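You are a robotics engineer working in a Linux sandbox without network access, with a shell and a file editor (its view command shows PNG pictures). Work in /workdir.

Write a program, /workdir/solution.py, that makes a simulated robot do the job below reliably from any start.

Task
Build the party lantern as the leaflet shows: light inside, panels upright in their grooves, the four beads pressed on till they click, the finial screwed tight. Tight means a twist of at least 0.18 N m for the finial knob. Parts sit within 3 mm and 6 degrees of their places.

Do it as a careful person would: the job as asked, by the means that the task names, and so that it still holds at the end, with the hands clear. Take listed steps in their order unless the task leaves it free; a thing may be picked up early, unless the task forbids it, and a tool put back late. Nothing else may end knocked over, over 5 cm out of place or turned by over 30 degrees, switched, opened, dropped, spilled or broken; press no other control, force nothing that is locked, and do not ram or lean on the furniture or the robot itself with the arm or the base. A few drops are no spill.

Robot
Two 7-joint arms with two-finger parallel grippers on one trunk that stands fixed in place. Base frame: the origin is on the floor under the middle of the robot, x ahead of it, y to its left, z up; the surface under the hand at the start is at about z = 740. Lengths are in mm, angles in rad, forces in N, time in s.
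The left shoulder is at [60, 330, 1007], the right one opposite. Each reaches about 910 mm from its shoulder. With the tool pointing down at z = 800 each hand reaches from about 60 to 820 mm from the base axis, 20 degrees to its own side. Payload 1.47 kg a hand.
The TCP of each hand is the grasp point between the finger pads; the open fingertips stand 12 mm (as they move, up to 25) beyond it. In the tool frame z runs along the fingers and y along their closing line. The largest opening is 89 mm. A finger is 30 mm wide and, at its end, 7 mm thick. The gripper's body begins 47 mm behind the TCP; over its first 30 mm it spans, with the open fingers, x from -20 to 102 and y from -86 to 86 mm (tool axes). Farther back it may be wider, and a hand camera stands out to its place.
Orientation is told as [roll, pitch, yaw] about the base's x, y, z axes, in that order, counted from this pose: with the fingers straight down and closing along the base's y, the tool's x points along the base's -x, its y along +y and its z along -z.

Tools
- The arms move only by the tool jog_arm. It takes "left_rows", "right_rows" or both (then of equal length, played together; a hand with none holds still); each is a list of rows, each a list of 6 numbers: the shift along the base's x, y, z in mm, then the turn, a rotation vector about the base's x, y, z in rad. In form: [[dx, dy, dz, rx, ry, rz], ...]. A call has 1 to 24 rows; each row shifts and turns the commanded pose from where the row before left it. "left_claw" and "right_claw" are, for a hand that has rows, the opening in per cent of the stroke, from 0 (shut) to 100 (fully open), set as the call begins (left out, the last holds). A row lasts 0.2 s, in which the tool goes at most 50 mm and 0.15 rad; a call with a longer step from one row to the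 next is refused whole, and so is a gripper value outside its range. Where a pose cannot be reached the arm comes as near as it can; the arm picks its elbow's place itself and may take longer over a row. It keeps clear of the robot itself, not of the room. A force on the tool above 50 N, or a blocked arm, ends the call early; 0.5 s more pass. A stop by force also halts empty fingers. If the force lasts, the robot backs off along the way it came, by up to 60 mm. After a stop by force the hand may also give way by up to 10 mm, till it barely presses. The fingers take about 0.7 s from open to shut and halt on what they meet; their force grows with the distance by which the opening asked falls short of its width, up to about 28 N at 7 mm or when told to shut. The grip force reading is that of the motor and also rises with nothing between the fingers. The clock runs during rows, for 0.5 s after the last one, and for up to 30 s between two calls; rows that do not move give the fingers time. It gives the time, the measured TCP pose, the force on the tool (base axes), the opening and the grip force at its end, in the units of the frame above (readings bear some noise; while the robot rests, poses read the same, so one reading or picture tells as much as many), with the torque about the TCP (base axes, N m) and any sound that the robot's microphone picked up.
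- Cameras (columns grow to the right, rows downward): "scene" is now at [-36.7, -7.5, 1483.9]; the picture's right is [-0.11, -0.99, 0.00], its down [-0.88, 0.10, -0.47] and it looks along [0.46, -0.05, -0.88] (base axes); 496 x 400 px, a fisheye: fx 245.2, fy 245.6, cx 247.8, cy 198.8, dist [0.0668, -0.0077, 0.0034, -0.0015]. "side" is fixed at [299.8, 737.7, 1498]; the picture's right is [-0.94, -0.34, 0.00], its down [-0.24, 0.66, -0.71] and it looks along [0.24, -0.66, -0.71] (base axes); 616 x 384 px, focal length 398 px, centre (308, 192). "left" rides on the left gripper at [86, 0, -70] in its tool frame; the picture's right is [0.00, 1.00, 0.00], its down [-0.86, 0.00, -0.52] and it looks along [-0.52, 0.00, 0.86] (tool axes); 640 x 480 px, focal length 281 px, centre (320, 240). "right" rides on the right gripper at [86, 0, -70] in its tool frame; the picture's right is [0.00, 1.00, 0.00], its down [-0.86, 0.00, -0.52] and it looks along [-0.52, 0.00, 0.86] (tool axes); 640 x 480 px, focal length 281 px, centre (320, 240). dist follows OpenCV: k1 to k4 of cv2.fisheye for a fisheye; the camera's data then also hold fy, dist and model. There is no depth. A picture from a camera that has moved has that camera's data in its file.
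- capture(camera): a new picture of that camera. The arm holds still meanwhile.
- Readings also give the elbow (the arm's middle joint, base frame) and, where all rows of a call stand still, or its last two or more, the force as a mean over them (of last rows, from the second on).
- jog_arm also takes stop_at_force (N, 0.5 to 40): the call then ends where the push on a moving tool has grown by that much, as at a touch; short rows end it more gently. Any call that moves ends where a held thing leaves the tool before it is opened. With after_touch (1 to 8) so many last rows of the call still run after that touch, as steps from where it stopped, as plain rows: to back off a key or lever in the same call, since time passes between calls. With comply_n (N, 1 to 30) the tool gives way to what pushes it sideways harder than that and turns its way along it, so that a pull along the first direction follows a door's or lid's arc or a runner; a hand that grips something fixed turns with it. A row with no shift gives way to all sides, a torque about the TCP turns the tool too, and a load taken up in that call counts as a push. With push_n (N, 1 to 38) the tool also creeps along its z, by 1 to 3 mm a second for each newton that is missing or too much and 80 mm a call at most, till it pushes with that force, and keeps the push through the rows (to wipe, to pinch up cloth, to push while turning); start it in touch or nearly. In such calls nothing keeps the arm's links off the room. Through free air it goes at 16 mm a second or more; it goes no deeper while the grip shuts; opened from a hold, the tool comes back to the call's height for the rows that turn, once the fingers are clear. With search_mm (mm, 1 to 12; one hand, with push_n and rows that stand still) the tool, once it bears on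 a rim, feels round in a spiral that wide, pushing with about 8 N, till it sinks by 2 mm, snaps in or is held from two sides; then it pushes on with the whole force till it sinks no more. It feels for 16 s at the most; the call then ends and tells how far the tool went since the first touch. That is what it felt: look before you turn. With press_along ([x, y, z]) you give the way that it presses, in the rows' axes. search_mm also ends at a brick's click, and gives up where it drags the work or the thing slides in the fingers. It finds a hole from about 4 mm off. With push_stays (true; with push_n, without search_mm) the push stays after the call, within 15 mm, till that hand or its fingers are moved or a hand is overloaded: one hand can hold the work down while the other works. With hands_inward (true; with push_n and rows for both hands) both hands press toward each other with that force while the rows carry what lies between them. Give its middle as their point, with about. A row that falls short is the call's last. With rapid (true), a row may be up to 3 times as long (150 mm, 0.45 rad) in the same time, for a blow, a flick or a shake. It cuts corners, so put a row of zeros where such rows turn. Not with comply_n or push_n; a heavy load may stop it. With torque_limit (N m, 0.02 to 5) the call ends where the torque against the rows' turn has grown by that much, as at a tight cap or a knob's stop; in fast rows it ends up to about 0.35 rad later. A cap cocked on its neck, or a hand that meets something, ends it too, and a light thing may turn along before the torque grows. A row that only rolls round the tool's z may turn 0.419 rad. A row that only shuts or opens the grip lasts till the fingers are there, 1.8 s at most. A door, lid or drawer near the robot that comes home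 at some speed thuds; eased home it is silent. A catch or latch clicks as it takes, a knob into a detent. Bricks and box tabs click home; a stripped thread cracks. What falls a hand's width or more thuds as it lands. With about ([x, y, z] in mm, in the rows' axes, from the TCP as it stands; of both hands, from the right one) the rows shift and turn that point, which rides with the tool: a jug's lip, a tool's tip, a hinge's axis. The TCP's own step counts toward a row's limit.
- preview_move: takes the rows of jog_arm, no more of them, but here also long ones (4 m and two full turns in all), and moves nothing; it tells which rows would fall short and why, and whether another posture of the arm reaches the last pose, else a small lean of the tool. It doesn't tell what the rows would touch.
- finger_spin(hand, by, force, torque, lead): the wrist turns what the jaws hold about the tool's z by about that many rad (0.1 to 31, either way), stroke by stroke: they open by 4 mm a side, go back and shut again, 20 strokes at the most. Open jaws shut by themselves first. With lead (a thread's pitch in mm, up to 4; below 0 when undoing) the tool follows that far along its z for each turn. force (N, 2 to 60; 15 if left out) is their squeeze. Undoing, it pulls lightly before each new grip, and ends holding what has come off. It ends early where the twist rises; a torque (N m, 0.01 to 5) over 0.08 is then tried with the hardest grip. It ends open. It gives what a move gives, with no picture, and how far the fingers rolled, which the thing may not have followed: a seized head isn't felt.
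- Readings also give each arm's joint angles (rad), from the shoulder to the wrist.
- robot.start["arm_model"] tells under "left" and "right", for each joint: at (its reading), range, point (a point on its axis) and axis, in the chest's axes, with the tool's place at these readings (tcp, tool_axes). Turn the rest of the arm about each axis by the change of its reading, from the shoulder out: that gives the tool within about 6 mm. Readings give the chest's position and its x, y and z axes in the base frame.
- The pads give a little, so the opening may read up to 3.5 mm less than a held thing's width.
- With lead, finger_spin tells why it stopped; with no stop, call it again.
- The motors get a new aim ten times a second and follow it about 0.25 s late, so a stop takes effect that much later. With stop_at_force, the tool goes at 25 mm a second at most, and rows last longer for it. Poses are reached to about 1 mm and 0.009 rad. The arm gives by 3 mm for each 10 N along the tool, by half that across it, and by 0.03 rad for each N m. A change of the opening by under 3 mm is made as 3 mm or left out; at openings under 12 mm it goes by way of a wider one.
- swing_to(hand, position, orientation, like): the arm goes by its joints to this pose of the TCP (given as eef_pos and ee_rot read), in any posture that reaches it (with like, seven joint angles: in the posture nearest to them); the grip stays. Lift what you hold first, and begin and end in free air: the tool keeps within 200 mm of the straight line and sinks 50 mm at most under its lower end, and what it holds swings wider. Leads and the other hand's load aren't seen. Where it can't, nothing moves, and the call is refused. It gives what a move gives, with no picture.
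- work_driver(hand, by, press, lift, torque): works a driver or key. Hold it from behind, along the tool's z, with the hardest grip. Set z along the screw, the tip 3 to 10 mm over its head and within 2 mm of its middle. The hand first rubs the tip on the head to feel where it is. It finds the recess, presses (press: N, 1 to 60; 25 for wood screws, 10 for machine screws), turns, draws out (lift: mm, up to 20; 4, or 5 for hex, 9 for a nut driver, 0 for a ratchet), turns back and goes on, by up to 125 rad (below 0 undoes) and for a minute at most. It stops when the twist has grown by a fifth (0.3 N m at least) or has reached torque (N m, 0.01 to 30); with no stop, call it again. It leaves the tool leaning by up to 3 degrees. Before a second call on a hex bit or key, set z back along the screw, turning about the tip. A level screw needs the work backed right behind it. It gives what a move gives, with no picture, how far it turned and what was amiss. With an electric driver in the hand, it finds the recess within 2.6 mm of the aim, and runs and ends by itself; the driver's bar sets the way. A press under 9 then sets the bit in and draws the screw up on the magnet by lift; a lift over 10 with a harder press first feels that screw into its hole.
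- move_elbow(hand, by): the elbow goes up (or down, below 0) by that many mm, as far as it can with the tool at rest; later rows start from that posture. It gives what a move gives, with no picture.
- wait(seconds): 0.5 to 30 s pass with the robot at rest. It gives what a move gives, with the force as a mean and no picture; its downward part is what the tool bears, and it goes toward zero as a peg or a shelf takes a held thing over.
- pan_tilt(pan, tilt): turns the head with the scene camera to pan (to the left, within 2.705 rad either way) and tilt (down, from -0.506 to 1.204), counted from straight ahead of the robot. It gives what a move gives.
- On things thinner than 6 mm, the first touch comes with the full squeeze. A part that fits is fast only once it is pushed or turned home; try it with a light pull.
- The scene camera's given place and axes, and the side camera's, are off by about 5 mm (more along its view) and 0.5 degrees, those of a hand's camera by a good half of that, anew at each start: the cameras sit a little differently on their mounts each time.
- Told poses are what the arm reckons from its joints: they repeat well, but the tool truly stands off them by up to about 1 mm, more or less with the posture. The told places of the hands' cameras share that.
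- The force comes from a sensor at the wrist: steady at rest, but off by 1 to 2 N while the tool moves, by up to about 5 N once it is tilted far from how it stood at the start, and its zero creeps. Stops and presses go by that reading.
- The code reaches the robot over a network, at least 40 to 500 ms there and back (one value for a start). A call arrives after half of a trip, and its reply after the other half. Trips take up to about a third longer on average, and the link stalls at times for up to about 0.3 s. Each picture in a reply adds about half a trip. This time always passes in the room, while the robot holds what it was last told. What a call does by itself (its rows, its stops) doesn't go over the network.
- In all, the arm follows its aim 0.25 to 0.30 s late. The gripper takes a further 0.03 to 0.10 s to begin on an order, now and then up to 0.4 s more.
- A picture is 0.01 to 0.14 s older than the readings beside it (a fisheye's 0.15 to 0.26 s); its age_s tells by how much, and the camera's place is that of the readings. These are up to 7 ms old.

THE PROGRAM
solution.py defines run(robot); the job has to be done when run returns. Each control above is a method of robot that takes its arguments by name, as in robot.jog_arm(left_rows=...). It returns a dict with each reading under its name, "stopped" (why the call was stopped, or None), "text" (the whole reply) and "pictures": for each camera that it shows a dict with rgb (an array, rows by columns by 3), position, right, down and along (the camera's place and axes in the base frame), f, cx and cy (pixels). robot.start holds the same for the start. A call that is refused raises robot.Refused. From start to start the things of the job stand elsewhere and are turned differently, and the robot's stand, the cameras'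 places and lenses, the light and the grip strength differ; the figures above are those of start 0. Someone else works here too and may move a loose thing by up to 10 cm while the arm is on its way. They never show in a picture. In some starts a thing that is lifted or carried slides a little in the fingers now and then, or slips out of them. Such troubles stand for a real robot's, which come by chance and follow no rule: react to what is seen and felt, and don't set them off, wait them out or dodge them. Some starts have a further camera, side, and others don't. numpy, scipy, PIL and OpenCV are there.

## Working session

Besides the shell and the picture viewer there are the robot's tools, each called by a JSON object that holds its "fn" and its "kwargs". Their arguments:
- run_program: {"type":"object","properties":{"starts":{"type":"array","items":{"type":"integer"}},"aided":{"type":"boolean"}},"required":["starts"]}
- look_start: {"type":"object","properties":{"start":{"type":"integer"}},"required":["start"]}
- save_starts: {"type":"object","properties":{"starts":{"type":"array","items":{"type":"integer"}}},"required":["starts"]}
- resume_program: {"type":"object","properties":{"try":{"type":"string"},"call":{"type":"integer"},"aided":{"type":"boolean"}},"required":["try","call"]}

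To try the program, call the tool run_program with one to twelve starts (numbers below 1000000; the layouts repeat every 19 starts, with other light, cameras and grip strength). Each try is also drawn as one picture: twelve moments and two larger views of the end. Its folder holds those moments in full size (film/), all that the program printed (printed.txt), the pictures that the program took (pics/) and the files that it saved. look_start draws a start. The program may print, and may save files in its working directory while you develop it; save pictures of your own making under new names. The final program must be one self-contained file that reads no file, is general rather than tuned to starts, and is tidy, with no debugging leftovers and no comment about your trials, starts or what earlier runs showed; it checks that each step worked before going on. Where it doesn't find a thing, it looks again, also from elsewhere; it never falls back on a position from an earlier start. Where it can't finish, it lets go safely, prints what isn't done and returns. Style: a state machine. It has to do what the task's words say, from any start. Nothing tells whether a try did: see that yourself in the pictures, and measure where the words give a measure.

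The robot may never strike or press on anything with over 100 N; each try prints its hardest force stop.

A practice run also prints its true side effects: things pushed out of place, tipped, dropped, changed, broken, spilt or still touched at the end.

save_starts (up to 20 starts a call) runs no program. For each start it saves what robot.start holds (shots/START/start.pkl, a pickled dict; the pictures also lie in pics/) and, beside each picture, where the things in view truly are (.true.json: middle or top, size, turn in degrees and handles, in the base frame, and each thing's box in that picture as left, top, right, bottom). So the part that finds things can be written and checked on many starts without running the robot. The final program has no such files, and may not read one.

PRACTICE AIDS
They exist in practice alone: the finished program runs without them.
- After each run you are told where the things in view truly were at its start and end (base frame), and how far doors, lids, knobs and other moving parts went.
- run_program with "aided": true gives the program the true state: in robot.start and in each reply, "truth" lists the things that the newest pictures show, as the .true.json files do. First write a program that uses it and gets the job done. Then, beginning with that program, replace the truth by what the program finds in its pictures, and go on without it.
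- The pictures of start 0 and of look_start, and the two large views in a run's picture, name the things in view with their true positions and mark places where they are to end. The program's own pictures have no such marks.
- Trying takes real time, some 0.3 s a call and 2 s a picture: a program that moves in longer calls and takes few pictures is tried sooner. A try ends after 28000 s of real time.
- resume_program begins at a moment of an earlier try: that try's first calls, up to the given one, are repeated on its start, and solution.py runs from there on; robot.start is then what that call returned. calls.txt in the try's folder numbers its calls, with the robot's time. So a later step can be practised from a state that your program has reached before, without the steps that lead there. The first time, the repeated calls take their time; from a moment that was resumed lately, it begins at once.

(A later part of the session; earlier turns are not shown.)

```bash
cd /workdir && cat src/h_build.py
```

```text
# ------------------------------------------------------------------ the state machine

class Builder:
    """Each state is a method that does its share of the work and gives the next state."""

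    TRIES = 10          # for each part
    HOME = 2.5          # how near a part has to be to its place
    TWIST = 0.25        # N m, for the finial

    def __init__(self, robot):
        self.robot, self.scene = robot, Scene()
        self.arms = [Arm(robot, "left"), Arm(robot, "right")]
        self.planner = Planner(self.scene, self.arms)
        self.state, self.todo, self.tries = "begin", list(STEPS), 0
        self.unmeasured, self.views = list(self.arms), []
        self.thing = self.plan = self.lost_at = None
        self.afterwards, self.doubts = None, []

    def run(self):
        while self.state:
            mark(self)  #dev
            try:
                self.state = getattr(self, self.state)()
            except (Trouble, self.robot.Refused) as trouble:
                print(f"{self.state}: {trouble}")
                note("TROUBLE", trouble)  #dev
                self.tries += 1
                ending = {"give_up": "finish", "finish": None}
                self.state = ending.get(self.state, "recover" if self.tries < self.TRIES + 4 else "give_up")
        left = [f"{name} ({count})" for name, count in Counter(step.kind.name for step in self.todo).items()]
        print("Not done: " + ", ".join(left + self.doubts) if left + self.doubts else "The lantern is built.")

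    # ---- helpers

    @property
    def arm(self):
        return self.planner.working

    @property
    def step(self):
        return self.todo[0]

    @property
    def width(self):
        return GRIPS[self.thing.kind].width

    @property
    def held(self):
        """The held part's pose in the tool's frame, or None."""
        return self.plan.arm.load[0][1] if self.plan and self.plan.arm.load else None

    @held.setter
    def held(self, at):
        self.plan.arm.load = [] if at is None else [(self.thing.kind.shape, at)]

    def travel(self, arm, goal, opening=None):
        self.planner.hand_over_to(arm)
        arm.move(self.planner.route(arm, goal, max(arm.opening, opening or 0)), opening)

    def look_at(self, point, height, twist=None, arm=None):
        if arm is None:
            arm = min((arm for arm in self.arms if not arm.load),
                      key=lambda a: np.linalg.norm(point - a.shoulder) - 150 * (a is self.arm))
        if twist is None:
            twist = float(np.clip(arm.twist, -2, 2))
        self.travel(arm, self.planner.view(arm, point, height, twist), STROKE)
        return arm.look()

    def look_again(self, point, height):
        """Looks at the point from another side."""
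        return self.look_at(point, height, self.arm.twist - math.copysign(1.6, self.arm.twist), self.arm)

    def seek(self, pictures, centre, radius):
        self.scene.find((LARGE_ROOF, FRAME, SMALL_ROOF, LIGHT, POST, PANEL, BEAD, FINIAL), pictures,
                        self.scene.spots(centre, radius))

    def lose(self, thing):
        self.lost_at = thing.middle
        self.scene.loose.remove(thing)
        return "choose"

    def holding(self):
        return abs(self.plan.arm.opening - self.width) < min(5.0, 0.6 * self.width)

    def expect_held(self):
        if not self.holding():
            raise Trouble(f"the {self.thing.kind.name} has left the fingers")

    def see_held(self):
        """Takes a picture, and measures in it how the part sits in the fingers."""
        self.expect_held()
        picture = self.arm.look()
        fit = self.scene.fit_held(self.thing.kind, self.held, picture)
        if fit.support > 0.35:
            held, planned = inverse(picture.tool) @ fit.pose, inverse(self.plan.hold.tool)
            if fit.level_support < 0.3:
                held[[0, 2], 3] = self.held[[0, 2], 3]
            self.held = pose(held[:3, 3], planned[:3, :3]) if gap_between(held, planned)[1] < 0.02 else held
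        return picture

    def sees_lantern(self, picture):
        """Measures where the lantern stands, which may have been pushed."""
        scene, held = self.scene, [(shape, picture.tool @ at) for shape, at in self.arm.load]
        return scene.track_lantern([picture], held) or (scene.find_lantern([picture], 130, held)
                                                        and scene.track_lantern([picture], held))

    def pick_pose(self):
        """The pose in which the part is to be taken, moved as it has been seen to move since the plan was made."""
        return self.thing.kind.nearest(self.thing.pose, self.plan.seen) @ inverse(self.plan.seen) @ self.plan.pick.part

    def goal(self):
        """The pose in which the part is to be left."""
        if not self.plan.seats:
            return self.plan.put.part
        depth = RIMS[self.thing.kind][0]
        entry = self.scene.base @ raised(self.step.place, depth)
        return self.thing.kind.nearest(upright(entry[:3, 3] - Z * depth, yaw_of(entry)), self.plan.put.part)

    def short_by(self):
        """How far the held part is above its place."""
        return (self.plan.arm.tool @ self.held)[2, 3] - self.goal()[2, 3]

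    def let_go(self):
        """Opens the fingers and lifts them off the part."""
        arm, thing = self.arm, self.thing
        thing.pose, thing.sure, self.held = arm.tool @ self.held, False, None
        self.scene.loose.append(thing)
        arm.set_fingers(self.width + GAP)
        arm.rise()

    # ---- states: finding

    def begin(self):
        """Finds the base in the first pictures, or else by looking over the table."""
        if self.scene.find_lantern([arm.picture(self.robot.start["pictures"][arm.side]) for arm in self.arms], 400):
            return "measure"
        self.afterwards = "measure"
        return "relocate"

    def relocate(self):
        """Looks for the lantern from above, further and further from its last place."""
        scene = self.scene
        for shift in ((0, 0), (-90, 90), (-90, -90), (60, 200), (60, -200), (-150, 300), (-150, -300)):
            point = np.r_[scene.base[:2, 3] + shift, MAT]
            if scene.find_lantern([self.look_at(point, scene.lantern.high[2] + 80)], 400):
                return self.afterwards
        self.tries += 3
        raise Trouble("the lantern is not in view")

    def measure(self):
        """Measures one arm's camera on the base, and has it look over its side of the kit."""
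        scene, arm = self.scene, self.unmeasured[0]
        views, side = [], math.copysign(1, arm.twist)
        for twist in (1.9, 0.3, -1.4):
            views.append(self.look_at(scene.base[:3, 3], 195, side * twist, arm))
        if not scene.find_lantern(views[-1:], 140):
            self.tries, self.afterwards = self.tries + 1, "choose"
            return "relocate"
        base, support = calibrate(views, scene.base)
        note("calibrated", arm.side, base, support, step_between(MOUNT, views[0].mount) * [1, 1, 1, 1e3, 1e3, 1e3])  #dev
        if support < 0.5:
            raise Trouble("the views of the base don't agree")
        scene.base, arm.mount = base, views[0].mount
        views += [self.look_at(base[:3, 3] + (-60, across * arm.sign, 0), 215, None, arm) for across in (200, 380)]
        self.views += views
        self.unmeasured.remove(arm)
        return "choose"

    def take_stock(self):
        """Finds the mat, the leaflet and the parts in the pictures taken so far."""
        scene = self.scene
        if not scene.find_store(self.views):
            self.views = [self.look_at(scene.base[:3, 3] + 230 * heading(self.tries + k * FULL / 6), 220)
                          for k in range(6)]
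            raise Trouble("the posts and panels were not found")
        scene.find_leaflet(self.views)
        self.seek(self.views, apply(scene.mat, (*MAT_MIDDLE, 0)), 520)
        self.views, self.tries = [], 0
        return "choose"

    def search(self):
        """Looks where a part was last seen and, if there is no other of its kind, all over the mat and around it."""
        scene, kind = self.scene, self.step.kind
        points = [apply(scene.mat, (*(MAT_MIDDLE + (x, y)), 0)) for x in (-130, 110) for y in range(-380, 381, 190)]
        point = np.r_[(self.arm.tool[:3, 3] if self.lost_at is None else self.lost_at)[:2], MAT]
        self.lost_at = None
        while True:
            pictures = []
            for look in (self.look_at, self.look_again):
                if scene.missing(kind):
                    pictures.append(look(point, 165))
                    self.seek(pictures, point, 260)
            if any(thing.kind is kind for thing in scene.loose):
                return "choose"
            if not points:
                self.tries += 4
                raise Trouble(f"the {kind.name} was not found")
            points.sort(key=lambda p: -np.linalg.norm(p - point))
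            point = points.pop()

    def inspect(self):
        """Looks closely, from two sides, at a part that lies or leans."""
        scene, thing = self.scene, self.thing
        point = np.r_[thing.middle[:2], MAT]
        pictures = [self.look_at(point, 90), self.look_again(point, 90)]
        found = scene.sightings(thing.kind, pictures, scene.spots(point, 24), thing)
        if not found:
            self.tries += 1
            return self.lose(thing)
        thing.kind, thing.pose, thing.sure = found[0].kind, found[0].fit.pose, True
        note("inspected", thing.kind.name, thing.pose, found[0].fit.support, found[0].colour, "headroom", scene.headroom(thing.kind.shape, thing.pose))  #dev
        return "choose"

    def choose(self):
        """Picks a part for the next step, and plans how to move it."""
        if not self.todo or self.tries >= self.TRIES:
            return "give_up"
        if self.unmeasured or self.scene.mat is None:
            return "measure" if self.unmeasured else "take_stock"
        planner, place = self.planner, self.step.place
        things = [thing for thing in self.scene.loose if thing.kind is self.step.kind]
        if not things or self.lost_at is not None:
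            return "search"
        target = self.scene.base @ place
        things.sort(key=lambda t: (t is not self.thing, tilt_of(t.pose) > 0.5, abs(t.pose[0, 3] - target[0, 3])))
        for self.thing in things:
            if not self.thing.sure:
                return "inspect"
            self.plan = (planner.to_lantern(self.thing, place) or planner.to_its_foot(self.thing)
                         or planner.to_a_better_place(self.thing))
            if self.plan:
                return "approach"
        if any(thing.failed for thing in things):
            for thing in things:
                thing.failed.clear()
            return "choose"
        self.tries += 2
        raise Trouble(f"there is no way to take the {self.step.kind.name}")

    # ---- states: taking

    def approach(self):
        """Goes above the part, and makes sure that it still is where it was."""
        plan, thing = self.plan, self.thing
        self.travel(plan.arm, raised(plan.pick.part, plan.pick.lift) @ plan.hold.tool, self.width + GAP)
        self.tries += 1
        if not self.scene.track(thing, self.arm.look()):
            return self.lose(thing)
        distance, angle = gap_between(self.pick_pose(), plan.pick.part)
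        if distance > 4 or angle > 0.15:
            thing.sure = self.scene.stands_on_mat(thing.kind, thing.pose)
            return "choose"
        return "grasp"

    def grasp(self):
        """Feels down around the part, closes on it and lifts it."""
        arm, plan, thing = self.arm, self.plan, self.thing
        part = self.pick_pose()
        hover = raised(part, plan.pick.lift) @ plan.hold.tool
        thing.failed.append((arm, plan.pick.part @ plan.hold.tool))
        arm.move([hover])
        if arm.lower(plan.pick.lift, 6):
            if arm.tool[2, 3] > hover[2, 3] - plan.pick.lift + 2.5:
                raise Trouble(f"the fingers met something beside the {thing.kind.name}")
            arm.follow([raised(arm.tool, 1.5)])
        if not self.scene.track(thing, arm.look()) or apart(self.pick_pose(), part) > 3.5:
            raise Trouble(f"the {thing.kind.name} is not between the fingers")
        arm.set_fingers(0)
        if not self.holding():
            raise Trouble(f"the fingers closed to {arm.opening:.0f} mm on the {thing.kind.name}")
        held = inverse(plan.hold.tool)
        held[[0, 2], 3] = (inverse(arm.tool) @ self.pick_pose())[[0, 2], 3]
        self.held = held
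        self.scene.loose.remove(thing)
        if arm.follow([raised(arm.aim, 12), raised(arm.aim, 28)], stop_at_force=20):
            raise Trouble(f"the {thing.kind.name} did not come up")
        arm.move([hover])
        thing.failed.clear()
        self.see_held()
        return "carry"

    def carry(self):
        arm = self.plan.arm
        hover = raised(self.goal(), self.plan.put.lift) @ inverse(self.held)
        if self.plan.seats and arm.span(hover) > arm.SPAN + 4:
            return "take_back"
        self.travel(arm, arm.within_reach(raised(hover, 16)))
        if arm.follow([hover], stop_at_force=6):        # the part may have slid down on the way
            arm.follow([raised(arm.aim, 5)])
        return "line_up" if self.plan.seats else "set_down"

    def take_back(self):
        self.plan = self.plan._replace(put=self.plan.pick, seats=False)
        return "carry"

    def set_down(self):
        """Leaves the part on the mat, to be taken again with a better hold."""
        arm, put = self.arm, self.plan.put
        self.see_held()
        arm.move([raised(put.part, put.lift) @ inverse(self.held)])
        if arm.lower(put.lift, 4):
            arm.follow([raised(arm.tool, 1.0)])
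        self.let_go()
        self.thing.pose = self.scene.at_rest(self.thing.kind, self.thing.pose)
        return "choose"

    # ---- states: placing

    def line_up(self):
        """Brings the held part exactly over its place, as the hand's camera sees both."""
        arm = self.arm
        for _ in range(3):
            if not self.sees_lantern(self.see_held()):
                self.tries, self.afterwards = self.tries + 1, "carry"
                return "relocate" if self.tries < self.TRIES else "take_back"
            wanted = raised(self.goal(), self.plan.put.lift)
            error = step_between(arm.tool @ self.held, wanted)
            note("error", error * [1, 1, 1, 1e3, 1e3, 1e3])  #dev
            if np.abs(error[:2]).max() > 12 or np.abs(error[3:]).max() > 0.15:
                self.tries += 1
                return "carry" if self.tries < self.TRIES else "take_back"
            arm.settle(self.held, wanted, 1.0 if self.thing.kind in (POST, PANEL, FINIAL) else 1.4)
            note("settled", step_between(arm.tool @ self.held, wanted) * [1, 1, 1, 1e3, 1e3, 1e3])  #dev
            if np.abs(error[:2]).max() < 2.5 and np.abs(error[3:]).max() < 0.025:
                break
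        arm.clicked = False
        return "enter" if self.thing.kind is PANEL else "seat"

    def enter(self):
        """Tries a panel's corners on their grooves with a light touch, since a hard one would swing it."""
        arm, last = self.arm, np.zeros(2)
        for shift in np.array([(0, 0), (1.3, 0), (-1.3, 0), (0, 0.9), (0, -0.9), (2.4, 0), (-2.4, 0)]):
            if shift.any():
                above = raised(arm.aim, 4)
                arm.follow([above, above, shifted(above, self.goal()[:3, :2] @ (shift - last))])
            for _ in range(2):
                stopped = arm.creep(self.short_by() - RIMS[PANEL][0] + 7, 3)
                note("crept", shift, self.short_by(), arm.force, arm.torque)  #dev
                self.expect_held()
                if not stopped:
                    return "seat"
            last = shift
        raise Trouble("the panel does not find its grooves")

    def seat(self):
        """Lowers the part till it is home, feeling for the way in where it stays on a rim."""
        arm, kind = self.arm, self.thing.kind
        for _ in range(8):
            depth = self.short_by()
            arm.lower(depth + 2.5, 6, [depth - rim for rim in RIMS[kind]])
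            note("lowered", self.short_by(), arm.force)  #dev
            self.expect_held()
            if self.short_by() < (9.5 if kind in KNOBS else self.HOME):
                return {BEAD: "click", FINIAL: "screw"}.get(kind, "release")
            if self.short_by() > depth - 2:
                depth = self.short_by()
                arm.press(10, 0.4, search_mm=3)
                note("searched", self.short_by(), arm.force)  #dev
                if self.short_by() > max(depth - 2, 9.5 if kind in KNOBS else self.HOME):
                    break
        if self.tries > 1 and self.short_by() < 20 and kind not in KNOBS:
            return "release"        # it may have slid in the fingers unseen; the check will tell
        raise Trouble(f"the {kind.name} stops {self.short_by():.0f} mm short of its place")

    def click(self):
        """Presses the bead on as hard as the fingers can hold it."""
        arm = self.arm
        if not arm.clicked:
            arm.press(17, 1.6, comply_n=2)
            note("pressed", self.short_by(), arm.force, arm.clicked)  #dev
        if self.short_by() > 6 and not arm.clicked:
            raise Trouble("the bead does not go onto its rod")
        self.let_go()
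        return "check" if arm.clicked else "press_home"

    def press_home(self):
        """Presses the bead on with the shut fingertips, harder each time, till it clicks."""
        arm, axes = self.arm, self.arm.aim[:3, :3]
        self.sees_lantern(arm.look())
        top = self.goal()[:3, 3] + Z * BEAD.shape.high[2]
        arm.move([arm.aim, pose(top + Z * 20 - axes[:, 2] * tip_reach(0), axes)], 0)
        if not arm.lower(24, 4, [12]):
            arm.rise(self.width + GAP)
            return "check"
        for force in (24, 31, 38):
            if not arm.clicked:
                arm.press(force, 1.6, comply_n=2)
                note("pressed", force, arm.tool[2, 3] + axes[2, 2] * tip_reach(0) - top[2], arm.force, arm.clicked)  #dev
        for _ in range(5):
            if not arm.clicked and 30 < np.linalg.norm(arm.force) < 46.5:
                arm.jog([np.r_[-Z, 0, 0, 0], np.zeros(6), np.zeros(6)])
                note("pressed more", arm.force, arm.clicked)  #dev
        arm.follow([raised(arm.aim, 20)])
        arm.rise(self.width + GAP)
        self.tries += 3
        return "check" if arm.clicked or self.tries >= self.TRIES - 3 else "press_home"

    def screw(self):
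        """Runs the finial down its thread till it bears."""
        arm, lowest = self.arm, (self.goal() @ inverse(self.held))[2, 3] - 1
        for _ in range(4):
            arm.spin(31, force=20, torque=0.08, lead=1.25)
            note("spun", self.short_by(), arm.force)  #dev
            stopped = arm.stopped
            if arm.tool[2, 3] < lowest:
                arm.move([raised(arm.aim, lowest + 2 - arm.tool[2, 3])])
            if stopped:
                break
        return "tighten"

    def tighten(self):
        """Turns the finial with the hardest grip till the twist is reached, pressing so that the lantern stays put."""
        arm = self.arm
        for _ in range(4):
            if arm.twist < -1.8:
                arm.move(arm.sweep(arm.aim, arm.posed(arm.aim[:3, 3], -0.5), arm.twist))
            arm.set_fingers(0)
            self.expect_held()
            arm.jog([np.r_[0, 0, 0, -0.018 * Z]] * 24, torque_limit=self.TWIST, push_n=4, press_along=[0, 0, -1])
            if "torque" in str(arm.stopped):
                return "release"
            arm.set_fingers(self.width + GAP)
        self.tries += 3
        return "screw" if self.tries < self.TRIES else "give_up"

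    def release(self):
        self.let_go()
        return "check"

    def check(self):
        """Looks whether the part sits in its place, from two sides if in doubt; else it is taken up again."""
        scene, thing, kind, fit = self.scene, self.thing, self.thing.kind, None
        clicked = kind is BEAD and self.plan.arm.clicked
        for look in (self.arm.look, lambda: self.look_again(self.goal()[:3, 3] + Z * kind.shape.high[2], 90)):
            picture = look()
            if not self.sees_lantern(picture):
                continue
            place = kind.nearest(scene.base @ self.step.place, thing.pose)
            fit = max((Fit(kind.shape, raised(place, height), [picture], [0.5, 0.5, 3, 0.01, 0.01, 0.02],
                           scene.bodies(thing)) for height in (0, *RIMS[kind])), key=lambda fit: fit.support)
            note("checked", inverse(place) @ fit.pose, fit.support, fit.count)  #dev
            distance, angle = gap_between(place, fit.pose)
            seen = fit.support > (0.5 if kind is FINIAL else 0.66)
            if clicked or (seen and distance < self.HOME + 0.5 and angle < 0.07):
                self.doubts += ["a bead has not clicked"] * (kind is BEAD and not clicked)
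                scene.loose.remove(thing)
                scene.add_to_lantern(self.todo.pop(0))
                self.tries, self.thing = 0, None
                return "choose"
        self.tries += 1
        if fit is None and self.tries < self.TRIES:
            self.afterwards = "check"
            return "relocate"
        if fit and seen:
            if kind is FINIAL:
                return "finish"     # it hangs on its thread, and lifting it would lift the roofs
            thing.pose, thing.sure = fit.pose, True
        print(f"check: the {kind.name} is not in its place")
        return "choose"

    # ---- states: trouble and the end

    def recover(self):
        """Gets the hand clear, and goes on from what it finds between its fingers."""
        arm = self.arm
        if arm is None:
            return "choose"
        if self.held is not None:
            self.planner.working = arm = self.plan.arm
            if self.holding():
                over_place = apart(arm.tool @ self.held, self.goal()) < 20
                rise = self.plan.put.lift - self.short_by() if over_place else 30
                if not arm.follow([arm.within_reach(raised(arm.aim, max(rise, 5)))], stop_at_force=15):
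                    return "carry" if self.tries < self.TRIES or not self.plan.seats else "take_back"
            self.let_go()
            if self.plan.seats and apart(self.thing.pose, self.goal()) < 20:
                return "check"
            self.lost_at = self.thing.middle
            self.scene.loose.remove(self.thing)
            return "choose"
        if self.thing in self.scene.loose and apart(self.thing.pose, self.scene.base) > 90:
            self.thing.sure = False
            arm.set_fingers(max(arm.opening, self.width + GAP))
        arm.move([arm.within_reach(raised(arm.aim, np.clip(1000 - arm.aim[2, 3], 5, 70)))])
        return "choose"

    def give_up(self):
        """Sets down what is still held, right where it is."""
        if self.held is not None:
            self.planner.working = arm = self.plan.arm
            if self.holding():
                arm.lower(arm.tool[2, 3] - MAT, 4)
            self.let_go()
        return "finish"

    def finish(self):
        """Takes the hands away from the work."""
        for arm in self.arms:
            self.planner.park(arm)


def run(robot):
    Builder(robot).run()
```

{"fn": "run_program", "kwargs": {"starts": [19,20,21,22,23,25,28,29,30,31,32,34], "aided": true}}

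```text
start 19: the program ran to its end; ended at 971 s after 473 calls; force stops 0; side effects: none; picture: runs/014_start19/film.png
truly, at the start (base frame, mm): lantern base middle [542.0, 142.0, 822.0], turned -88.0 degrees; battery light middle [373.0, -258.0, 768.0], turned 118.0 degrees; lantern post middle [408.0, 293.0, 804.0], turned -88.0 degrees; lantern post middle [468.0, 295.0, 804.0], turned -88.0 degrees; lantern post middle [528.0, 297.0, 804.0], turned -88.0 degrees; lantern post middle [588.0, 299.0, 804.0], turned -88.0 degrees; blossom panel middle [402.0, 423.0, 799.0], turned -88.0 degrees; blossom panel middle [462.0, 425.0, 799.0], turned -88.0 degrees; blossom panel middle [522.0, 427.0, 799.0], turned -88.0 degrees; blossom panel middle [582.0, 428.0, 799.0], turned -88.0 degrees; top frame middle [586.0, -42.0, 755.0], turned -88.0 degrees; large roof middle [420.0, -36.0, 804.0], turned 82.0 degrees; small roof middle [666.0, -240.0, 761.0], turned -86.0 degrees; corner bead middle [351.0, 305.0, 759.0], turned 140.0 degrees; corner bead middle [439.0, 371.0, 759.0], turned -100.0 degrees; corner bead middle [322.0, 382.0, 749.0], turned 68.0 degrees
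truly, at the end (base frame, mm): lantern base middle [542.0, 143.0, 822.0], turned -88.0 degrees; battery light middle [543.0, 143.0, 792.0], turned -169.0 degrees; lantern post middle [599.0, 89.0, 816.0], turned -88.0 degrees; lantern post middle [485.0, 196.0, 816.0], turned -178.0 degrees; lantern post middle [489.0, 86.0, 816.0], turned -88.0 degrees; lantern post middle [596.0, 200.0, 816.0], turned -179.0 degrees; blossom panel middle [545.0, 87.0, 819.0], turned 2.0 degrees; blossom panel middle [488.0, 141.0, 819.0], turned 92.0 degrees; blossom panel middle [541.0, 198.0, 819.0], turned 2.0 degrees; blossom panel middle [598.0, 145.0, 819.0], turned -88.0 degrees; top frame middle [542.0, 143.0, 877.0], turned 1.0 degrees; large roof middle [542.0, 143.0, 930.0], turned -180.0 degrees; small roof middle [542.0, 143.0, 964.0], turned -90.0 degrees; corner bead middle [489.0, 86.0, 894.0], turned 106.0 degrees; corner bead middle [595.0, 200.0, 894.0], turned -133.0 degrees; corner bead middle [599.0, 90.0, 894.0], turned -133.0 degrees
The lantern is built.

start 20: the program ran to its end; ended at 1145 s after 550 calls; force stops 0; side effects: none; picture: runs/014_start20/film.png
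truly, at the start (base frame, mm): lantern base middle [435.0, 17.0, 822.0], turned -89.0 degrees; battery light middle [317.0, -345.0, 772.0], turned -120.0 degrees; lantern post middle [301.0, 169.0, 804.0], turned -89.0 degrees; lantern post middle [361.0, 171.0, 804.0], turned -89.0 degrees; lantern post middle [421.0, 172.0, 804.0], turned -89.0 degrees; lantern post middle [481.0, 174.0, 804.0], turned -89.0 degrees; blossom panel middle [296.0, 299.0, 799.0], turned -89.0 degrees; blossom panel middle [356.0, 300.0, 799.0], turned -89.0 degrees; blossom panel middle [416.0, 302.0, 799.0], turned -89.0 degrees; blossom panel middle [476.0, 304.0, 799.0], turned -89.0 degrees; top frame middle [478.0, -167.0, 755.0], turned -89.0 degrees; large roof middle [289.0, -192.0, 804.0], turned -95.0 degrees; small roof middle [458.0, -361.0, 762.0], turned 176.0 degrees; corner bead middle [230.0, 244.0, 759.0], turned 90.0 degrees; corner bead middle [311.0, 135.0, 759.0], turned 160.0 degrees; corner bead middle [222.0, 60.0, 749.0], turned -90.0 degrees
truly, at the end (base frame, mm): lantern base middle [436.0, 16.0, 822.0], turned -88.0 degrees; battery light middle [437.0, 16.0, 792.0], turned -57.0 degrees; lantern post middle [493.0, -37.0, 816.0], turned -90.0 degrees; lantern post middle [379.0, 69.0, 816.0], turned -87.0 degrees; lantern post middle [383.0, -41.0, 816.0], turned -88.0 degrees; lantern post middle [489.0, 73.0, 816.0], turned -88.0 degrees; blossom panel middle [438.0, -38.0, 819.0], turned 2.0 degrees; blossom panel middle [382.0, 15.0, 819.0], turned 92.0 degrees; blossom panel middle [435.0, 71.0, 819.0], turned 2.0 degrees; blossom panel middle [492.0, 19.0, 819.0], turned 92.0 degrees; top frame middle [436.0, 17.0, 877.0], turned 2.0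 degrees; large roof middle [436.0, 18.0, 930.0], turned -88.0 degrees; small roof middle [437.0, 18.0, 964.0], turned -178.0 degrees; corner bead middle [383.0, -41.0, 894.0], turned -9.0 degrees; corner bead middle [379.0, 69.0, 894.0], turned -111.0 degrees; corner bead middle [493.0, -36.0, 894.0], turned -146.0 degrees
grasp: the fingers met something beside the small roof
Not done: finial (1), a bead has not clicked

start 21: the program ran to its end; ended at 913 s after 460 calls; force stops 0; side effects: none; picture: runs/014_start21/film.png
truly, at the start (base frame, mm): lantern base middle [450.0, 51.0, 822.0], turned 179.0 degrees; battery light middle [359.0, -343.0, 769.0], turned -137.0 degrees; lantern post middle [360.0, 205.0, 804.0], turned -90.0 degrees; lantern post middle [420.0, 205.0, 804.0], turned -90.0 degrees; lantern post middle [480.0, 205.0, 804.0], turned -90.0 degrees; lantern post middle [540.0, 205.0, 804.0], turned -90.0 degrees; blossom panel middle [359.0, 335.0, 799.0], turned -90.0 degrees; blossom panel middle [419.0, 335.0, 799.0], turned -90.0 degrees; blossom panel middle [479.0, 335.0, 799.0], turned -90.0 degrees; blossom panel middle [539.0, 335.0, 799.0], turned -90.0 degrees; top frame middle [528.0, -135.0, 755.0], turned -90.0 degrees; large roof middle [363.0, -145.0, 804.0], turned -90.0 degrees; small roof middle [625.0, -326.0, 760.0], turned 50.0 degrees; corner bead middle [344.0, 257.0, 759.0], turned -161.0 degrees; corner bead middle [279.0, 113.0, 750.0], turned 32.0 degrees; corner bead middle [277.0, 189.0, 750.0], turned 100.0 degrees
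truly, at the end (base frame, mm): lantern base middle [450.0, 51.0, 822.0], turned 180.0 degrees; battery light middle [450.0, 52.0, 792.0], turned -46.0 degrees; lantern post middle [395.0, -4.0, 816.0], turned -91.0 degrees; lantern post middle [396.0, 107.0, 816.0], turned -91.0 degrees; lantern post middle [506.0, 106.0, 816.0], turned -90.0 degrees; lantern post middle [505.0, -4.0, 816.0], turned -91.0 degrees; blossom panel middle [395.0, 52.0, 819.0], turned 90.0 degrees; blossom panel middle [451.0, 106.0, 819.0], turned 0.0 degrees; blossom panel middle [506.0, 51.0, 819.0], turned 89.0 degrees; blossom panel middle [450.0, -5.0, 819.0], turned 0.0 degrees; top frame middle [450.0, 51.0, 877.0], turned 89.0 degrees; large roof middle [450.0, 51.0, 930.0], turned -92.0 degrees; small roof middle [450.0, 51.0, 964.0], turned 88.0 degrees; corner bead middle [395.0, 106.0, 894.0], turned 144.0 degrees; corner bead middle [395.0, -4.0, 894.0], turned -69.0 degrees; corner bead middle [505.0, -4.0, 894.0], turned 96.0 degrees
The lantern is built.

start 22: the program ran to its end; ended at 833 s after 433 calls; force stops 0; side effects: none; picture: runs/014_start22/film.png
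truly, at the start (base frame, mm): lantern base middle [435.0, 16.0, 822.0], turned -90.0 degrees; battery light middle [286.0, -380.0, 768.0], turned -84.0 degrees; lantern post middle [306.0, 171.0, 804.0], turned -90.0 degrees; lantern post middle [366.0, 171.0, 804.0], turned -90.0 degrees; lantern post middle [426.0, 171.0, 804.0], turned -90.0 degrees; lantern post middle [486.0, 171.0, 804.0], turned -90.0 degrees; blossom panel middle [304.0, 301.0, 799.0], turned -90.0 degrees; blossom panel middle [364.0, 301.0, 799.0], turned -90.0 degrees; blossom panel middle [424.0, 301.0, 799.0], turned -90.0 degrees; blossom panel middle [484.0, 301.0, 799.0], turned -90.0 degrees; top frame middle [463.0, -191.0, 755.0], turned 80.0 degrees; large roof middle [280.0, -172.0, 804.0], turned 19.0 degrees; small roof middle [451.0, -346.0, 762.0], turned 6.0 degrees; corner bead middle [422.0, 216.0, 759.0], turned 59.0 degrees; corner bead middle [236.0, 81.0, 759.0], turned 95.0 degrees; corner bead middle [320.0, 84.0, 759.0], turned -87.0 degrees
truly, at the end (base frame, mm): lantern base middle [436.0, 16.0, 822.0], turned -90.0 degrees; battery light middle [437.0, 17.0, 792.0], turned 45.0 degrees; lantern post middle [491.0, -39.0, 816.0], turned -88.0 degrees; lantern post middle [381.0, 71.0, 816.0], turned -90.0 degrees; lantern post middle [381.0, -39.0, 816.0], turned -90.0 degrees; lantern post middle [491.0, 71.0, 816.0], turned -91.0 degrees; blossom panel middle [436.0, -40.0, 819.0], turned 0.0 degrees; blossom panel middle [381.0, 16.0, 819.0], turned 90.0 degrees; blossom panel middle [436.0, 71.0, 819.0], turned 0.0 degrees; blossom panel middle [491.0, 17.0, 819.0], turned 90.0 degrees; top frame middle [437.0, 17.0, 877.0], turned 90.0 degrees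; large roof middle [437.0, 17.0, 930.0], turned 0.0 degrees; small roof middle [438.0, 17.0, 964.0], turned 90.0 degrees; corner bead middle [491.0, 71.0, 894.0], turned 74.0 degrees; corner bead middle [491.0, -39.0, 894.0], turned 114.0 degrees; corner bead middle [381.0, -39.0, 894.0], turned -69.0 degrees
The lantern is built.

start 23: the program ran to its end; ended at 941 s after 459 calls; force stops 0; side effects: none; picture: runs/014_start23/film.png
truly, at the start (base frame, mm): lantern base middle [487.0, 3.0, 822.0], turned 28.0 degrees; battery light middle [459.0, -374.0, 772.0], turned 82.0 degrees; lantern post middle [375.0, 156.0, 804.0], turned -90.0 degrees; lantern post middle [435.0, 156.0, 804.0], turned -90.0 degrees; lantern post middle [495.0, 156.0, 804.0], turned -90.0 degrees; lantern post middle [555.0, 156.0, 804.0], turned -90.0 degrees; blossom panel middle [373.0, 286.0, 799.0], turned -90.0 degrees; blossom panel middle [433.0, 286.0, 799.0], turned -90.0 degrees; blossom panel middle [493.0, 286.0, 799.0], turned -90.0 degrees; blossom panel middle [553.0, 286.0, 799.0], turned -90.0 degrees; top frame middle [544.0, -184.0, 755.0], turned -90.0 degrees; large roof middle [353.0, -220.0, 804.0], turned 85.0 degrees; small roof middle [568.0, -347.0, 762.0], turned 75.0 degrees; corner bead middle [314.0, 19.0, 759.0], turned 106.0 degrees; corner bead middle [315.0, 111.0, 759.0], turned -26.0 degrees; corner bead middle [318.0, 243.0, 759.0], turned -139.0 degrees
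truly, at the end (base frame, mm): lantern base middle [487.0, 2.0, 822.0], turned 28.0 degrees; battery light middle [488.0, 2.0, 792.0], turned 96.0 degrees; lantern post middle [562.0, -20.0, 816.0], turned -61.0 degrees; lantern post middle [413.0, 25.0, 816.0], turned -62.0 degrees; lantern post middle [510.0, 77.0, 816.0], turned -61.0 degrees; lantern post middle [465.0, -72.0, 816.0], turned -152.0 degrees; blossom panel middle [513.0, -47.0, 819.0], turned 28.0 degrees; blossom panel middle [462.0, 51.0, 819.0], turned 28.0 degrees; blossom panel middle [439.0, -23.0, 819.0], turned 118.0 degrees; blossom panel middle [537.0, 28.0, 819.0], turned 118.0 degrees; top frame middle [486.0, 3.0, 877.0], turned 28.0 degrees; large roof middle [486.0, 3.0, 930.0], turned 117.0 degrees; small roof middle [486.0, 3.0, 964.0], turned 116.0 degrees; corner bead middle [465.0, -72.0, 894.0], turned 166.0 degrees; corner bead middle [413.0, 25.0, 894.0], turned -29.0 degrees; corner bead middle [510.0, 77.0, 894.0], turned -147.0 degrees
The lantern is built.

start 25: the program ran to its end; ended at 1013 s after 487 calls; force stops 0; side effects: none; picture: runs/014_start25/film.png
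truly, at the start (base frame, mm): lantern base middle [542.0, 35.0, 822.0], turned 178.0 degrees; battery light middle [414.0, -312.0, 772.0], turned -164.0 degrees; lantern post middle [418.0, 207.0, 804.0], turned -90.0 degrees; lantern post middle [478.0, 207.0, 804.0], turned -90.0 degrees; lantern post middle [538.0, 207.0, 804.0], turned -90.0 degrees; lantern post middle [598.0, 207.0, 804.0], turned -90.0 degrees; blossom panel middle [417.0, 337.0, 799.0], turned -90.0 degrees; blossom panel middle [477.0, 337.0, 799.0], turned -90.0 degrees; blossom panel middle [537.0, 337.0, 799.0], turned -90.0 degrees; blossom panel middle [597.0, 337.0, 799.0], turned -90.0 degrees; top frame middle [584.0, -133.0, 755.0], turned -90.0 degrees; large roof middle [379.0, -130.0, 804.0], turned -90.0 degrees; small roof middle [625.0, -303.0, 762.0], turned 40.0 degrees; corner bead middle [333.0, 157.0, 749.0], turned 90.0 degrees; corner bead middle [437.0, 125.0, 759.0], turned -179.0 degrees; corner bead middle [490.0, 247.0, 759.0], turned -1.0 degrees
truly, at the end (base frame, mm): lantern base middle [542.0, 35.0, 822.0], turned 179.0 degrees; battery light middle [542.0, 35.0, 792.0], turned -103.0 degrees; lantern post middle [596.0, -21.0, 816.0], turned -90.0 degrees; lantern post middle [488.0, 91.0, 816.0], turned -91.0 degrees; lantern post middle [485.0, -19.0, 816.0], turned -91.0 degrees; lantern post middle [598.0, 89.0, 816.0], turned -92.0 degrees; blossom panel middle [541.0, -21.0, 819.0], turned -1.0 degrees; blossom panel middle [487.0, 36.0, 819.0], turned 89.0 degrees; blossom panel middle [543.0, 90.0, 819.0], turned -1.0 degrees; blossom panel middle [597.0, 34.0, 819.0], turned 89.0 degrees; top frame middle [541.0, 35.0, 877.0], turned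 88.0 degrees; large roof middle [541.0, 35.0, 930.0], turned -93.0 degrees; small roof middle [541.0, 36.0, 964.0], turned 87.0 degrees; corner bead middle [596.0, -21.0, 894.0], turned -31.0 degrees; corner bead middle [488.0, 91.0, 894.0], turned 124.0 degrees; corner bead middle [598.0, 89.0, 894.0], turned -91.0 degrees
The lantern is built.

start 28: the program ran to its end; ended at 1033 s after 502 calls; force stops 0; side effects: none; picture: runs/014_start28/film.png
truly, at the start (base frame, mm): lantern base middle [491.0, 2.0, 822.0], turned -90.0 degrees; battery light middle [381.0, -299.0, 772.0], turned -15.0 degrees; lantern post middle [361.0, 157.0, 804.0], turned -90.0 degrees; lantern post middle [421.0, 157.0, 804.0], turned -90.0 degrees; lantern post middle [481.0, 157.0, 804.0], turned -90.0 degrees; lantern post middle [541.0, 157.0, 804.0], turned -90.0 degrees; blossom panel middle [360.0, 287.0, 799.0], turned -90.0 degrees; blossom panel middle [420.0, 287.0, 799.0], turned -90.0 degrees; blossom panel middle [480.0, 287.0, 799.0], turned -90.0 degrees; blossom panel middle [540.0, 287.0, 799.0], turned -90.0 degrees; top frame middle [529.0, -183.0, 755.0], turned -90.0 degrees; large roof middle [364.0, -193.0, 804.0], turned -90.0 degrees; small roof middle [598.0, -337.0, 762.0], turned 84.0 degrees; corner bead middle [295.0, -80.0, 759.0], turned 63.0 degrees; corner bead middle [494.0, 203.0, 759.0], turned 170.0 degrees; corner bead middle [387.0, -100.0, 759.0], turned 142.0 degrees
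truly, at the end (base frame, mm): lantern base middle [492.0, 11.0, 822.0], turned -95.0 degrees; battery light middle [492.0, 12.0, 792.0], turned 42.0 degrees; lantern post middle [542.0, -48.0, 816.0], turned -95.0 degrees; lantern post middle [441.0, 70.0, 816.0], turned -95.0 degrees; lantern post middle [432.0, -39.0, 816.0], turned -95.0 degrees; lantern post middle [551.0, 62.0, 816.0], turned -95.0 degrees; blossom panel middle [487.0, -43.0, 819.0], turned -4.0 degrees; blossom panel middle [437.0, 16.0, 819.0], turned 85.0 degrees; blossom panel middle [497.0, 66.0, 819.0], turned -4.0 degrees; blossom panel middle [547.0, 8.0, 819.0], turned 86.0 degrees; top frame middle [492.0, 11.0, 877.0], turned -5.0 degrees; large roof middle [492.0, 11.0, 930.0], turned -96.0 degrees; small roof middle [492.0, 11.0, 964.0], turned 84.0 degrees; corner bead middle [542.0, -48.0, 894.0], turned 67.0 degrees; corner bead middle [551.0, 62.0, 894.0], turned 122.0 degrees; corner bead middle [441.0, 70.0, 894.0], turned 49.0 degrees
seat: the panel stops 4 mm short of its place
seat: the panel stops 4 mm short of its place
grasp: the small roof did not come up
The lantern is built.

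start 29: the program ran to its end; ended at 1111 s after 664 calls; force stops 0; side effects: none; picture: runs/014_start29/film.png
truly, at the start (base frame, mm): lantern base middle [640.0, 0.0, 822.0], turned -90.0 degrees; battery light middle [491.0, -346.0, 772.0], turned -95.0 degrees; lantern post middle [510.0, 155.0, 804.0], turned -90.0 degrees; lantern post middle [570.0, 155.0, 804.0], turned -90.0 degrees; lantern post middle [630.0, 155.0, 804.0], turned -90.0 degrees; lantern post middle [690.0, 155.0, 804.0], turned -90.0 degrees; blossom panel middle [509.0, 285.0, 799.0], turned -90.0 degrees; blossom panel middle [569.0, 285.0, 799.0], turned -90.0 degrees; blossom panel middle [629.0, 285.0, 799.0], turned -90.0 degrees; blossom panel middle [689.0, 285.0, 799.0], turned -90.0 degrees; top frame middle [656.0, -229.0, 755.0], turned -91.0 degrees; large roof middle [484.0, -187.0, 804.0], turned 85.0 degrees; small roof middle [738.0, -387.0, 761.0], turned -121.0 degrees; corner bead middle [461.0, 335.0, 759.0], turned 25.0 degrees; corner bead middle [460.0, 133.0, 759.0], turned 81.0 degrees; corner bead middle [429.0, -42.0, 749.0], turned 87.0 degrees
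truly, at the end (base frame, mm): lantern base middle [641.0, -1.0, 822.0], turned -89.0 degrees; battery light middle [641.0, 0.0, 792.0], turned -22.0 degrees; lantern post middle [696.0, -55.0, 816.0], turned -87.0 degrees; lantern post middle [585.0, 54.0, 816.0], turned -91.0 degrees; lantern post middle [586.0, -56.0, 816.0], turned -92.0 degrees; lantern post middle [695.0, 55.0, 816.0], turned -90.0 degrees; blossom panel middle [642.0, -57.0, 819.0], turned 1.0 degrees; blossom panel middle [585.0, -1.0, 819.0], turned 91.0 degrees; blossom panel middle [640.0, 54.0, 819.0], turned 0.0 degrees; blossom panel middle [695.0, 0.0, 819.0], turned -89.0 degrees; top frame middle [641.0, -1.0, 877.0], turned 1.0 degrees; large roof middle [641.0, -1.0, 930.0], turned -180.0 degrees; small roof middle [642.0, -1.0, 964.0], turned -90.0 degrees; corner bead middle [586.0, -56.0, 894.0], turned -25.0 degrees; corner bead middle [695.0, 55.0, 894.0], turned 78.0 degrees; corner bead middle [696.0, -55.0, 894.0], turned 163.0 degrees
grasp: the panel is not between the fingers
Not done: finial (1)

start 30: the program ran to its end; ended at 856 s after 445 calls; force stops 0; side effects: none; picture: runs/014_start30/film.png
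truly, at the start (base frame, mm): lantern base middle [494.0, 17.0, 822.0], turned -23.0 degrees; battery light middle [371.0, -299.0, 772.0], turned 2.0 degrees; lantern post middle [360.0, 155.0, 804.0], turned -90.0 degrees; lantern post middle [420.0, 155.0, 804.0], turned -90.0 degrees; lantern post middle [480.0, 155.0, 804.0], turned -90.0 degrees; lantern post middle [540.0, 155.0, 804.0], turned -90.0 degrees; blossom panel middle [359.0, 285.0, 799.0], turned -90.0 degrees; blossom panel middle [419.0, 285.0, 799.0], turned -90.0 degrees; blossom panel middle [479.0, 285.0, 799.0], turned -90.0 degrees; blossom panel middle [539.0, 285.0, 799.0], turned -90.0 degrees; top frame middle [525.0, -204.0, 755.0], turned -90.0 degrees; large roof middle [372.0, -187.0, 804.0], turned -90.0 degrees; small roof middle [679.0, -394.0, 753.0], turned 146.0 degrees; corner bead middle [276.0, -16.0, 750.0], turned 176.0 degrees; corner bead middle [311.0, 296.0, 759.0], turned -32.0 degrees; corner bead middle [326.0, 113.0, 759.0], turned -69.0 degrees
truly, at the end (base frame, mm): lantern base middle [490.0, 19.0, 822.0], turned -25.0 degrees; battery light middle [490.0, 20.0, 792.0], turned 38.0 degrees; lantern post middle [517.0, -54.0, 816.0], turned -25.0 degrees; lantern post middle [417.0, -8.0, 816.0], turned -25.0 degrees; lantern post middle [462.0, 92.0, 816.0], turned -112.0 degrees; lantern post middle [563.0, 46.0, 816.0], turned -25.0 degrees; blossom panel middle [467.0, -32.0, 819.0], turned -25.0 degrees; blossom panel middle [440.0, 42.0, 819.0], turned -115.0 degrees; blossom panel middle [514.0, 69.0, 819.0], turned 155.0 degrees; blossom panel middle [540.0, -5.0, 819.0], turned -115.0 degrees; top frame middle [490.0, 18.0, 877.0], turned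 -25.0 degrees; large roof middle [406.0, -279.0, 804.0], turned -89.0 degrees; small roof middle [679.0, -394.0, 753.0], turned 146.0 degrees; corner bead middle [463.0, 92.0, 894.0], turned -116.0 degrees; corner bead middle [417.0, -8.0, 894.0], turned -76.0 degrees; corner bead middle [562.0, 46.0, 894.0], turned -85.0 degrees
seat: the light stops 4 mm short of its place
carry: the right arm was stopped: stopped in row 5 (right hand): the held thing left the tool; the commanded pose is now the measured one
search: the bead was not found
search: the bead was not found
Not done: bead (1), large roof (1), small roof (1), finial (1)

start 31: the program ran to its end; ended at 986 s after 487 calls; force stops 0; side effects: none; picture: runs/014_start31/film.png
truly, at the start (base frame, mm): lantern base middle [516.0, 133.0, 822.0], turned -77.0 degrees; battery light middle [325.0, -209.0, 768.0], turned -166.0 degrees; lantern post middle [410.0, 255.0, 804.0], turned -90.0 degrees; lantern post middle [470.0, 255.0, 804.0], turned -90.0 degrees; lantern post middle [530.0, 255.0, 804.0], turned -90.0 degrees; lantern post middle [590.0, 255.0, 804.0], turned -90.0 degrees; blossom panel middle [409.0, 385.0, 799.0], turned -90.0 degrees; blossom panel middle [469.0, 385.0, 799.0], turned -90.0 degrees; blossom panel middle [529.0, 385.0, 799.0], turned -90.0 degrees; blossom panel middle [589.0, 385.0, 799.0], turned -90.0 degrees; top frame middle [606.0, -63.0, 755.0], turned -170.0 degrees; large roof middle [413.0, -95.0, 804.0], turned -90.0 degrees; small roof middle [590.0, -293.0, 760.0], turned 17.0 degrees; corner bead middle [451.0, 474.0, 759.0], turned -144.0 degrees; corner bead middle [364.0, 209.0, 759.0], turned 23.0 degrees; corner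 bead middle [549.0, 294.0, 759.0], turned 17.0 degrees
truly, at the end (base frame, mm): lantern base middle [517.0, 131.0, 822.0], turned -76.0 degrees; battery light middle [518.0, 131.0, 792.0], turned -168.0 degrees; lantern post middle [477.0, 65.0, 816.0], turned -77.0 degrees; lantern post middle [451.0, 171.0, 816.0], turned -76.0 degrees; lantern post middle [558.0, 198.0, 816.0], turned -166.0 degrees; lantern post middle [584.0, 91.0, 816.0], turned -166.0 degrees; blossom panel middle [531.0, 78.0, 819.0], turned 14.0 degrees; blossom panel middle [465.0, 118.0, 819.0], turned 104.0 degrees; blossom panel middle [505.0, 184.0, 819.0], turned 14.0 degrees; blossom panel middle [571.0, 144.0, 819.0], turned 104.0 degrees; top frame middle [517.0, 131.0, 877.0], turned 103.0 degrees; large roof middle [518.0, 131.0, 930.0], turned -77.0 degrees; small roof middle [518.0, 131.0, 964.0], turned -168.0 degrees; corner bead middle [450.0, 171.0, 894.0], turned 177.0 degrees; corner bead middle [477.0, 65.0, 894.0], turned 11.0 degrees; corner bead middle [557.0, 198.0, 894.0], turned -14.0 degrees
carry: the left arm was stopped: stopped in row 7 (left hand): the held thing left the tool; the commanded pose is now the measured one
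The lantern is built.

start 32: the program ran to its end; ended at 901 s after 432 calls; force stops 0; side effects: none; picture: runs/014_start32/film.png
truly, at the start (base frame, mm): lantern base middle [513.0, 22.0, 822.0], turned 82.0 degrees; battery light middle [414.0, -345.0, 772.0], turned -93.0 degrees; lantern post middle [414.0, 165.0, 804.0], turned -89.0 degrees; lantern post middle [474.0, 167.0, 804.0], turned -89.0 degrees; lantern post middle [534.0, 168.0, 804.0], turned -89.0 degrees; lantern post middle [594.0, 169.0, 804.0], turned -89.0 degrees; blossom panel middle [411.0, 295.0, 799.0], turned -89.0 degrees; blossom panel middle [471.0, 296.0, 799.0], turned -89.0 degrees; blossom panel middle [531.0, 298.0, 799.0], turned -89.0 degrees; blossom panel middle [591.0, 299.0, 799.0], turned -89.0 degrees; top frame middle [589.0, -171.0, 755.0], turned -89.0 degrees; large roof middle [424.0, -184.0, 804.0], turned -89.0 degrees; small roof middle [663.0, -375.0, 761.0], turned 104.0 degrees; corner bead middle [379.0, 141.0, 759.0], turned -145.0 degrees; corner bead middle [330.0, -9.0, 750.0], turned 174.0 degrees; corner bead middle [361.0, 211.0, 759.0], turned -84.0 degrees
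truly, at the end (base frame, mm): lantern base middle [513.0, 23.0, 822.0], turned 82.0 degrees; battery light middle [514.0, 23.0, 792.0], turned -50.0 degrees; lantern post middle [451.0, -24.0, 816.0], turned 171.0 degrees; lantern post middle [466.0, 85.0, 816.0], turned -7.0 degrees; lantern post middle [560.0, -39.0, 816.0], turned -98.0 degrees; lantern post middle [576.0, 70.0, 816.0], turned -8.0 degrees; blossom panel middle [506.0, -32.0, 819.0], turned -8.0 degrees; blossom panel middle [460.0, 30.0, 819.0], turned 82.0 degrees; blossom panel middle [521.0, 77.0, 819.0], turned 172.0 degrees; blossom panel middle [568.0, 15.0, 819.0], turned -98.0 degrees; top frame middle [513.0, 23.0, 877.0], turned -8.0 degrees; large roof middle [513.0, 23.0, 930.0], turned -100.0 degrees; small roof middle [514.0, 23.0, 964.0], turned 170.0 degrees; corner bead middle [575.0, 70.0, 894.0], turned -140.0 degrees; corner bead middle [451.0, -24.0, 894.0], turned -129.0 degrees; corner bead middle [514.0, 110.0, 758.0], turned -130.0 degrees
carry: the left arm was stopped: stopped in row 10 (left hand): the held thing left the tool; the commanded pose is now the measured one
The lantern is built.

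start 34: the program ran to its end; ended at 1193 s after 475 calls; force stops 0; side effects: none; picture: runs/014_start34/film.png
truly, at the start (base frame, mm): lantern base middle [583.0, 10.0, 822.0], turned 87.0 degrees; battery light middle [571.0, -362.0, 772.0], turned -70.0 degrees; lantern post middle [465.0, 120.0, 804.0], turned -90.0 degrees; lantern post middle [525.0, 119.0, 804.0], turned -90.0 degrees; lantern post middle [585.0, 119.0, 804.0], turned -90.0 degrees; lantern post middle [645.0, 118.0, 804.0], turned -90.0 degrees; blossom panel middle [464.0, 250.0, 799.0], turned -90.0 degrees; blossom panel middle [524.0, 249.0, 799.0], turned -90.0 degrees; blossom panel middle [584.0, 249.0, 799.0], turned -90.0 degrees; blossom panel middle [644.0, 248.0, 799.0], turned -90.0 degrees; top frame middle [652.0, -208.0, 755.0], turned 172.0 degrees; large roof middle [465.0, -230.0, 804.0], turned -90.0 degrees; small roof middle [678.0, -369.0, 762.0], turned 21.0 degrees; corner bead middle [379.0, 150.0, 750.0], turned -34.0 degrees; corner bead middle [486.0, 322.0, 759.0], turned 2.0 degrees; corner bead middle [475.0, -77.0, 759.0], turned -179.0 degrees
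truly, at the end (base frame, mm): lantern base middle [618.0, -38.0, 822.0], turned 87.0 degrees; battery light middle [618.0, -38.0, 792.0], turned 5.0 degrees; lantern post middle [670.0, -96.0, 816.0], turned -93.0 degrees; lantern post middle [561.0, -90.0, 816.0], turned -93.0 degrees; lantern post middle [566.0, 20.0, 816.0], turned -92.0 degrees; lantern post middle [676.0, 14.0, 816.0], turned -94.0 degrees; blossom panel middle [616.0, -93.0, 819.0], turned -3.0 degrees; blossom panel middle [564.0, -35.0, 819.0], turned 87.0 degrees; blossom panel middle [621.0, 16.0, 819.0], turned 177.0 degrees; blossom panel middle [673.0, -41.0, 819.0], turned -93.0 degrees; top frame middle [618.0, -38.0, 877.0], turned -93.0 degrees; large roof middle [618.0, -39.0, 930.0], turned -94.0 degrees; small roof middle [618.0, -38.0, 964.0], turned 86.0 degrees; corner bead middle [566.0, 19.0, 894.0], turned -123.0 degrees; corner bead middle [670.0, -96.0, 894.0], turned -120.0 degrees; corner bead middle [676.0, 14.0, 894.0], turned -105.0 degrees
measure: the views of the base don't agree
The lantern is built.
```

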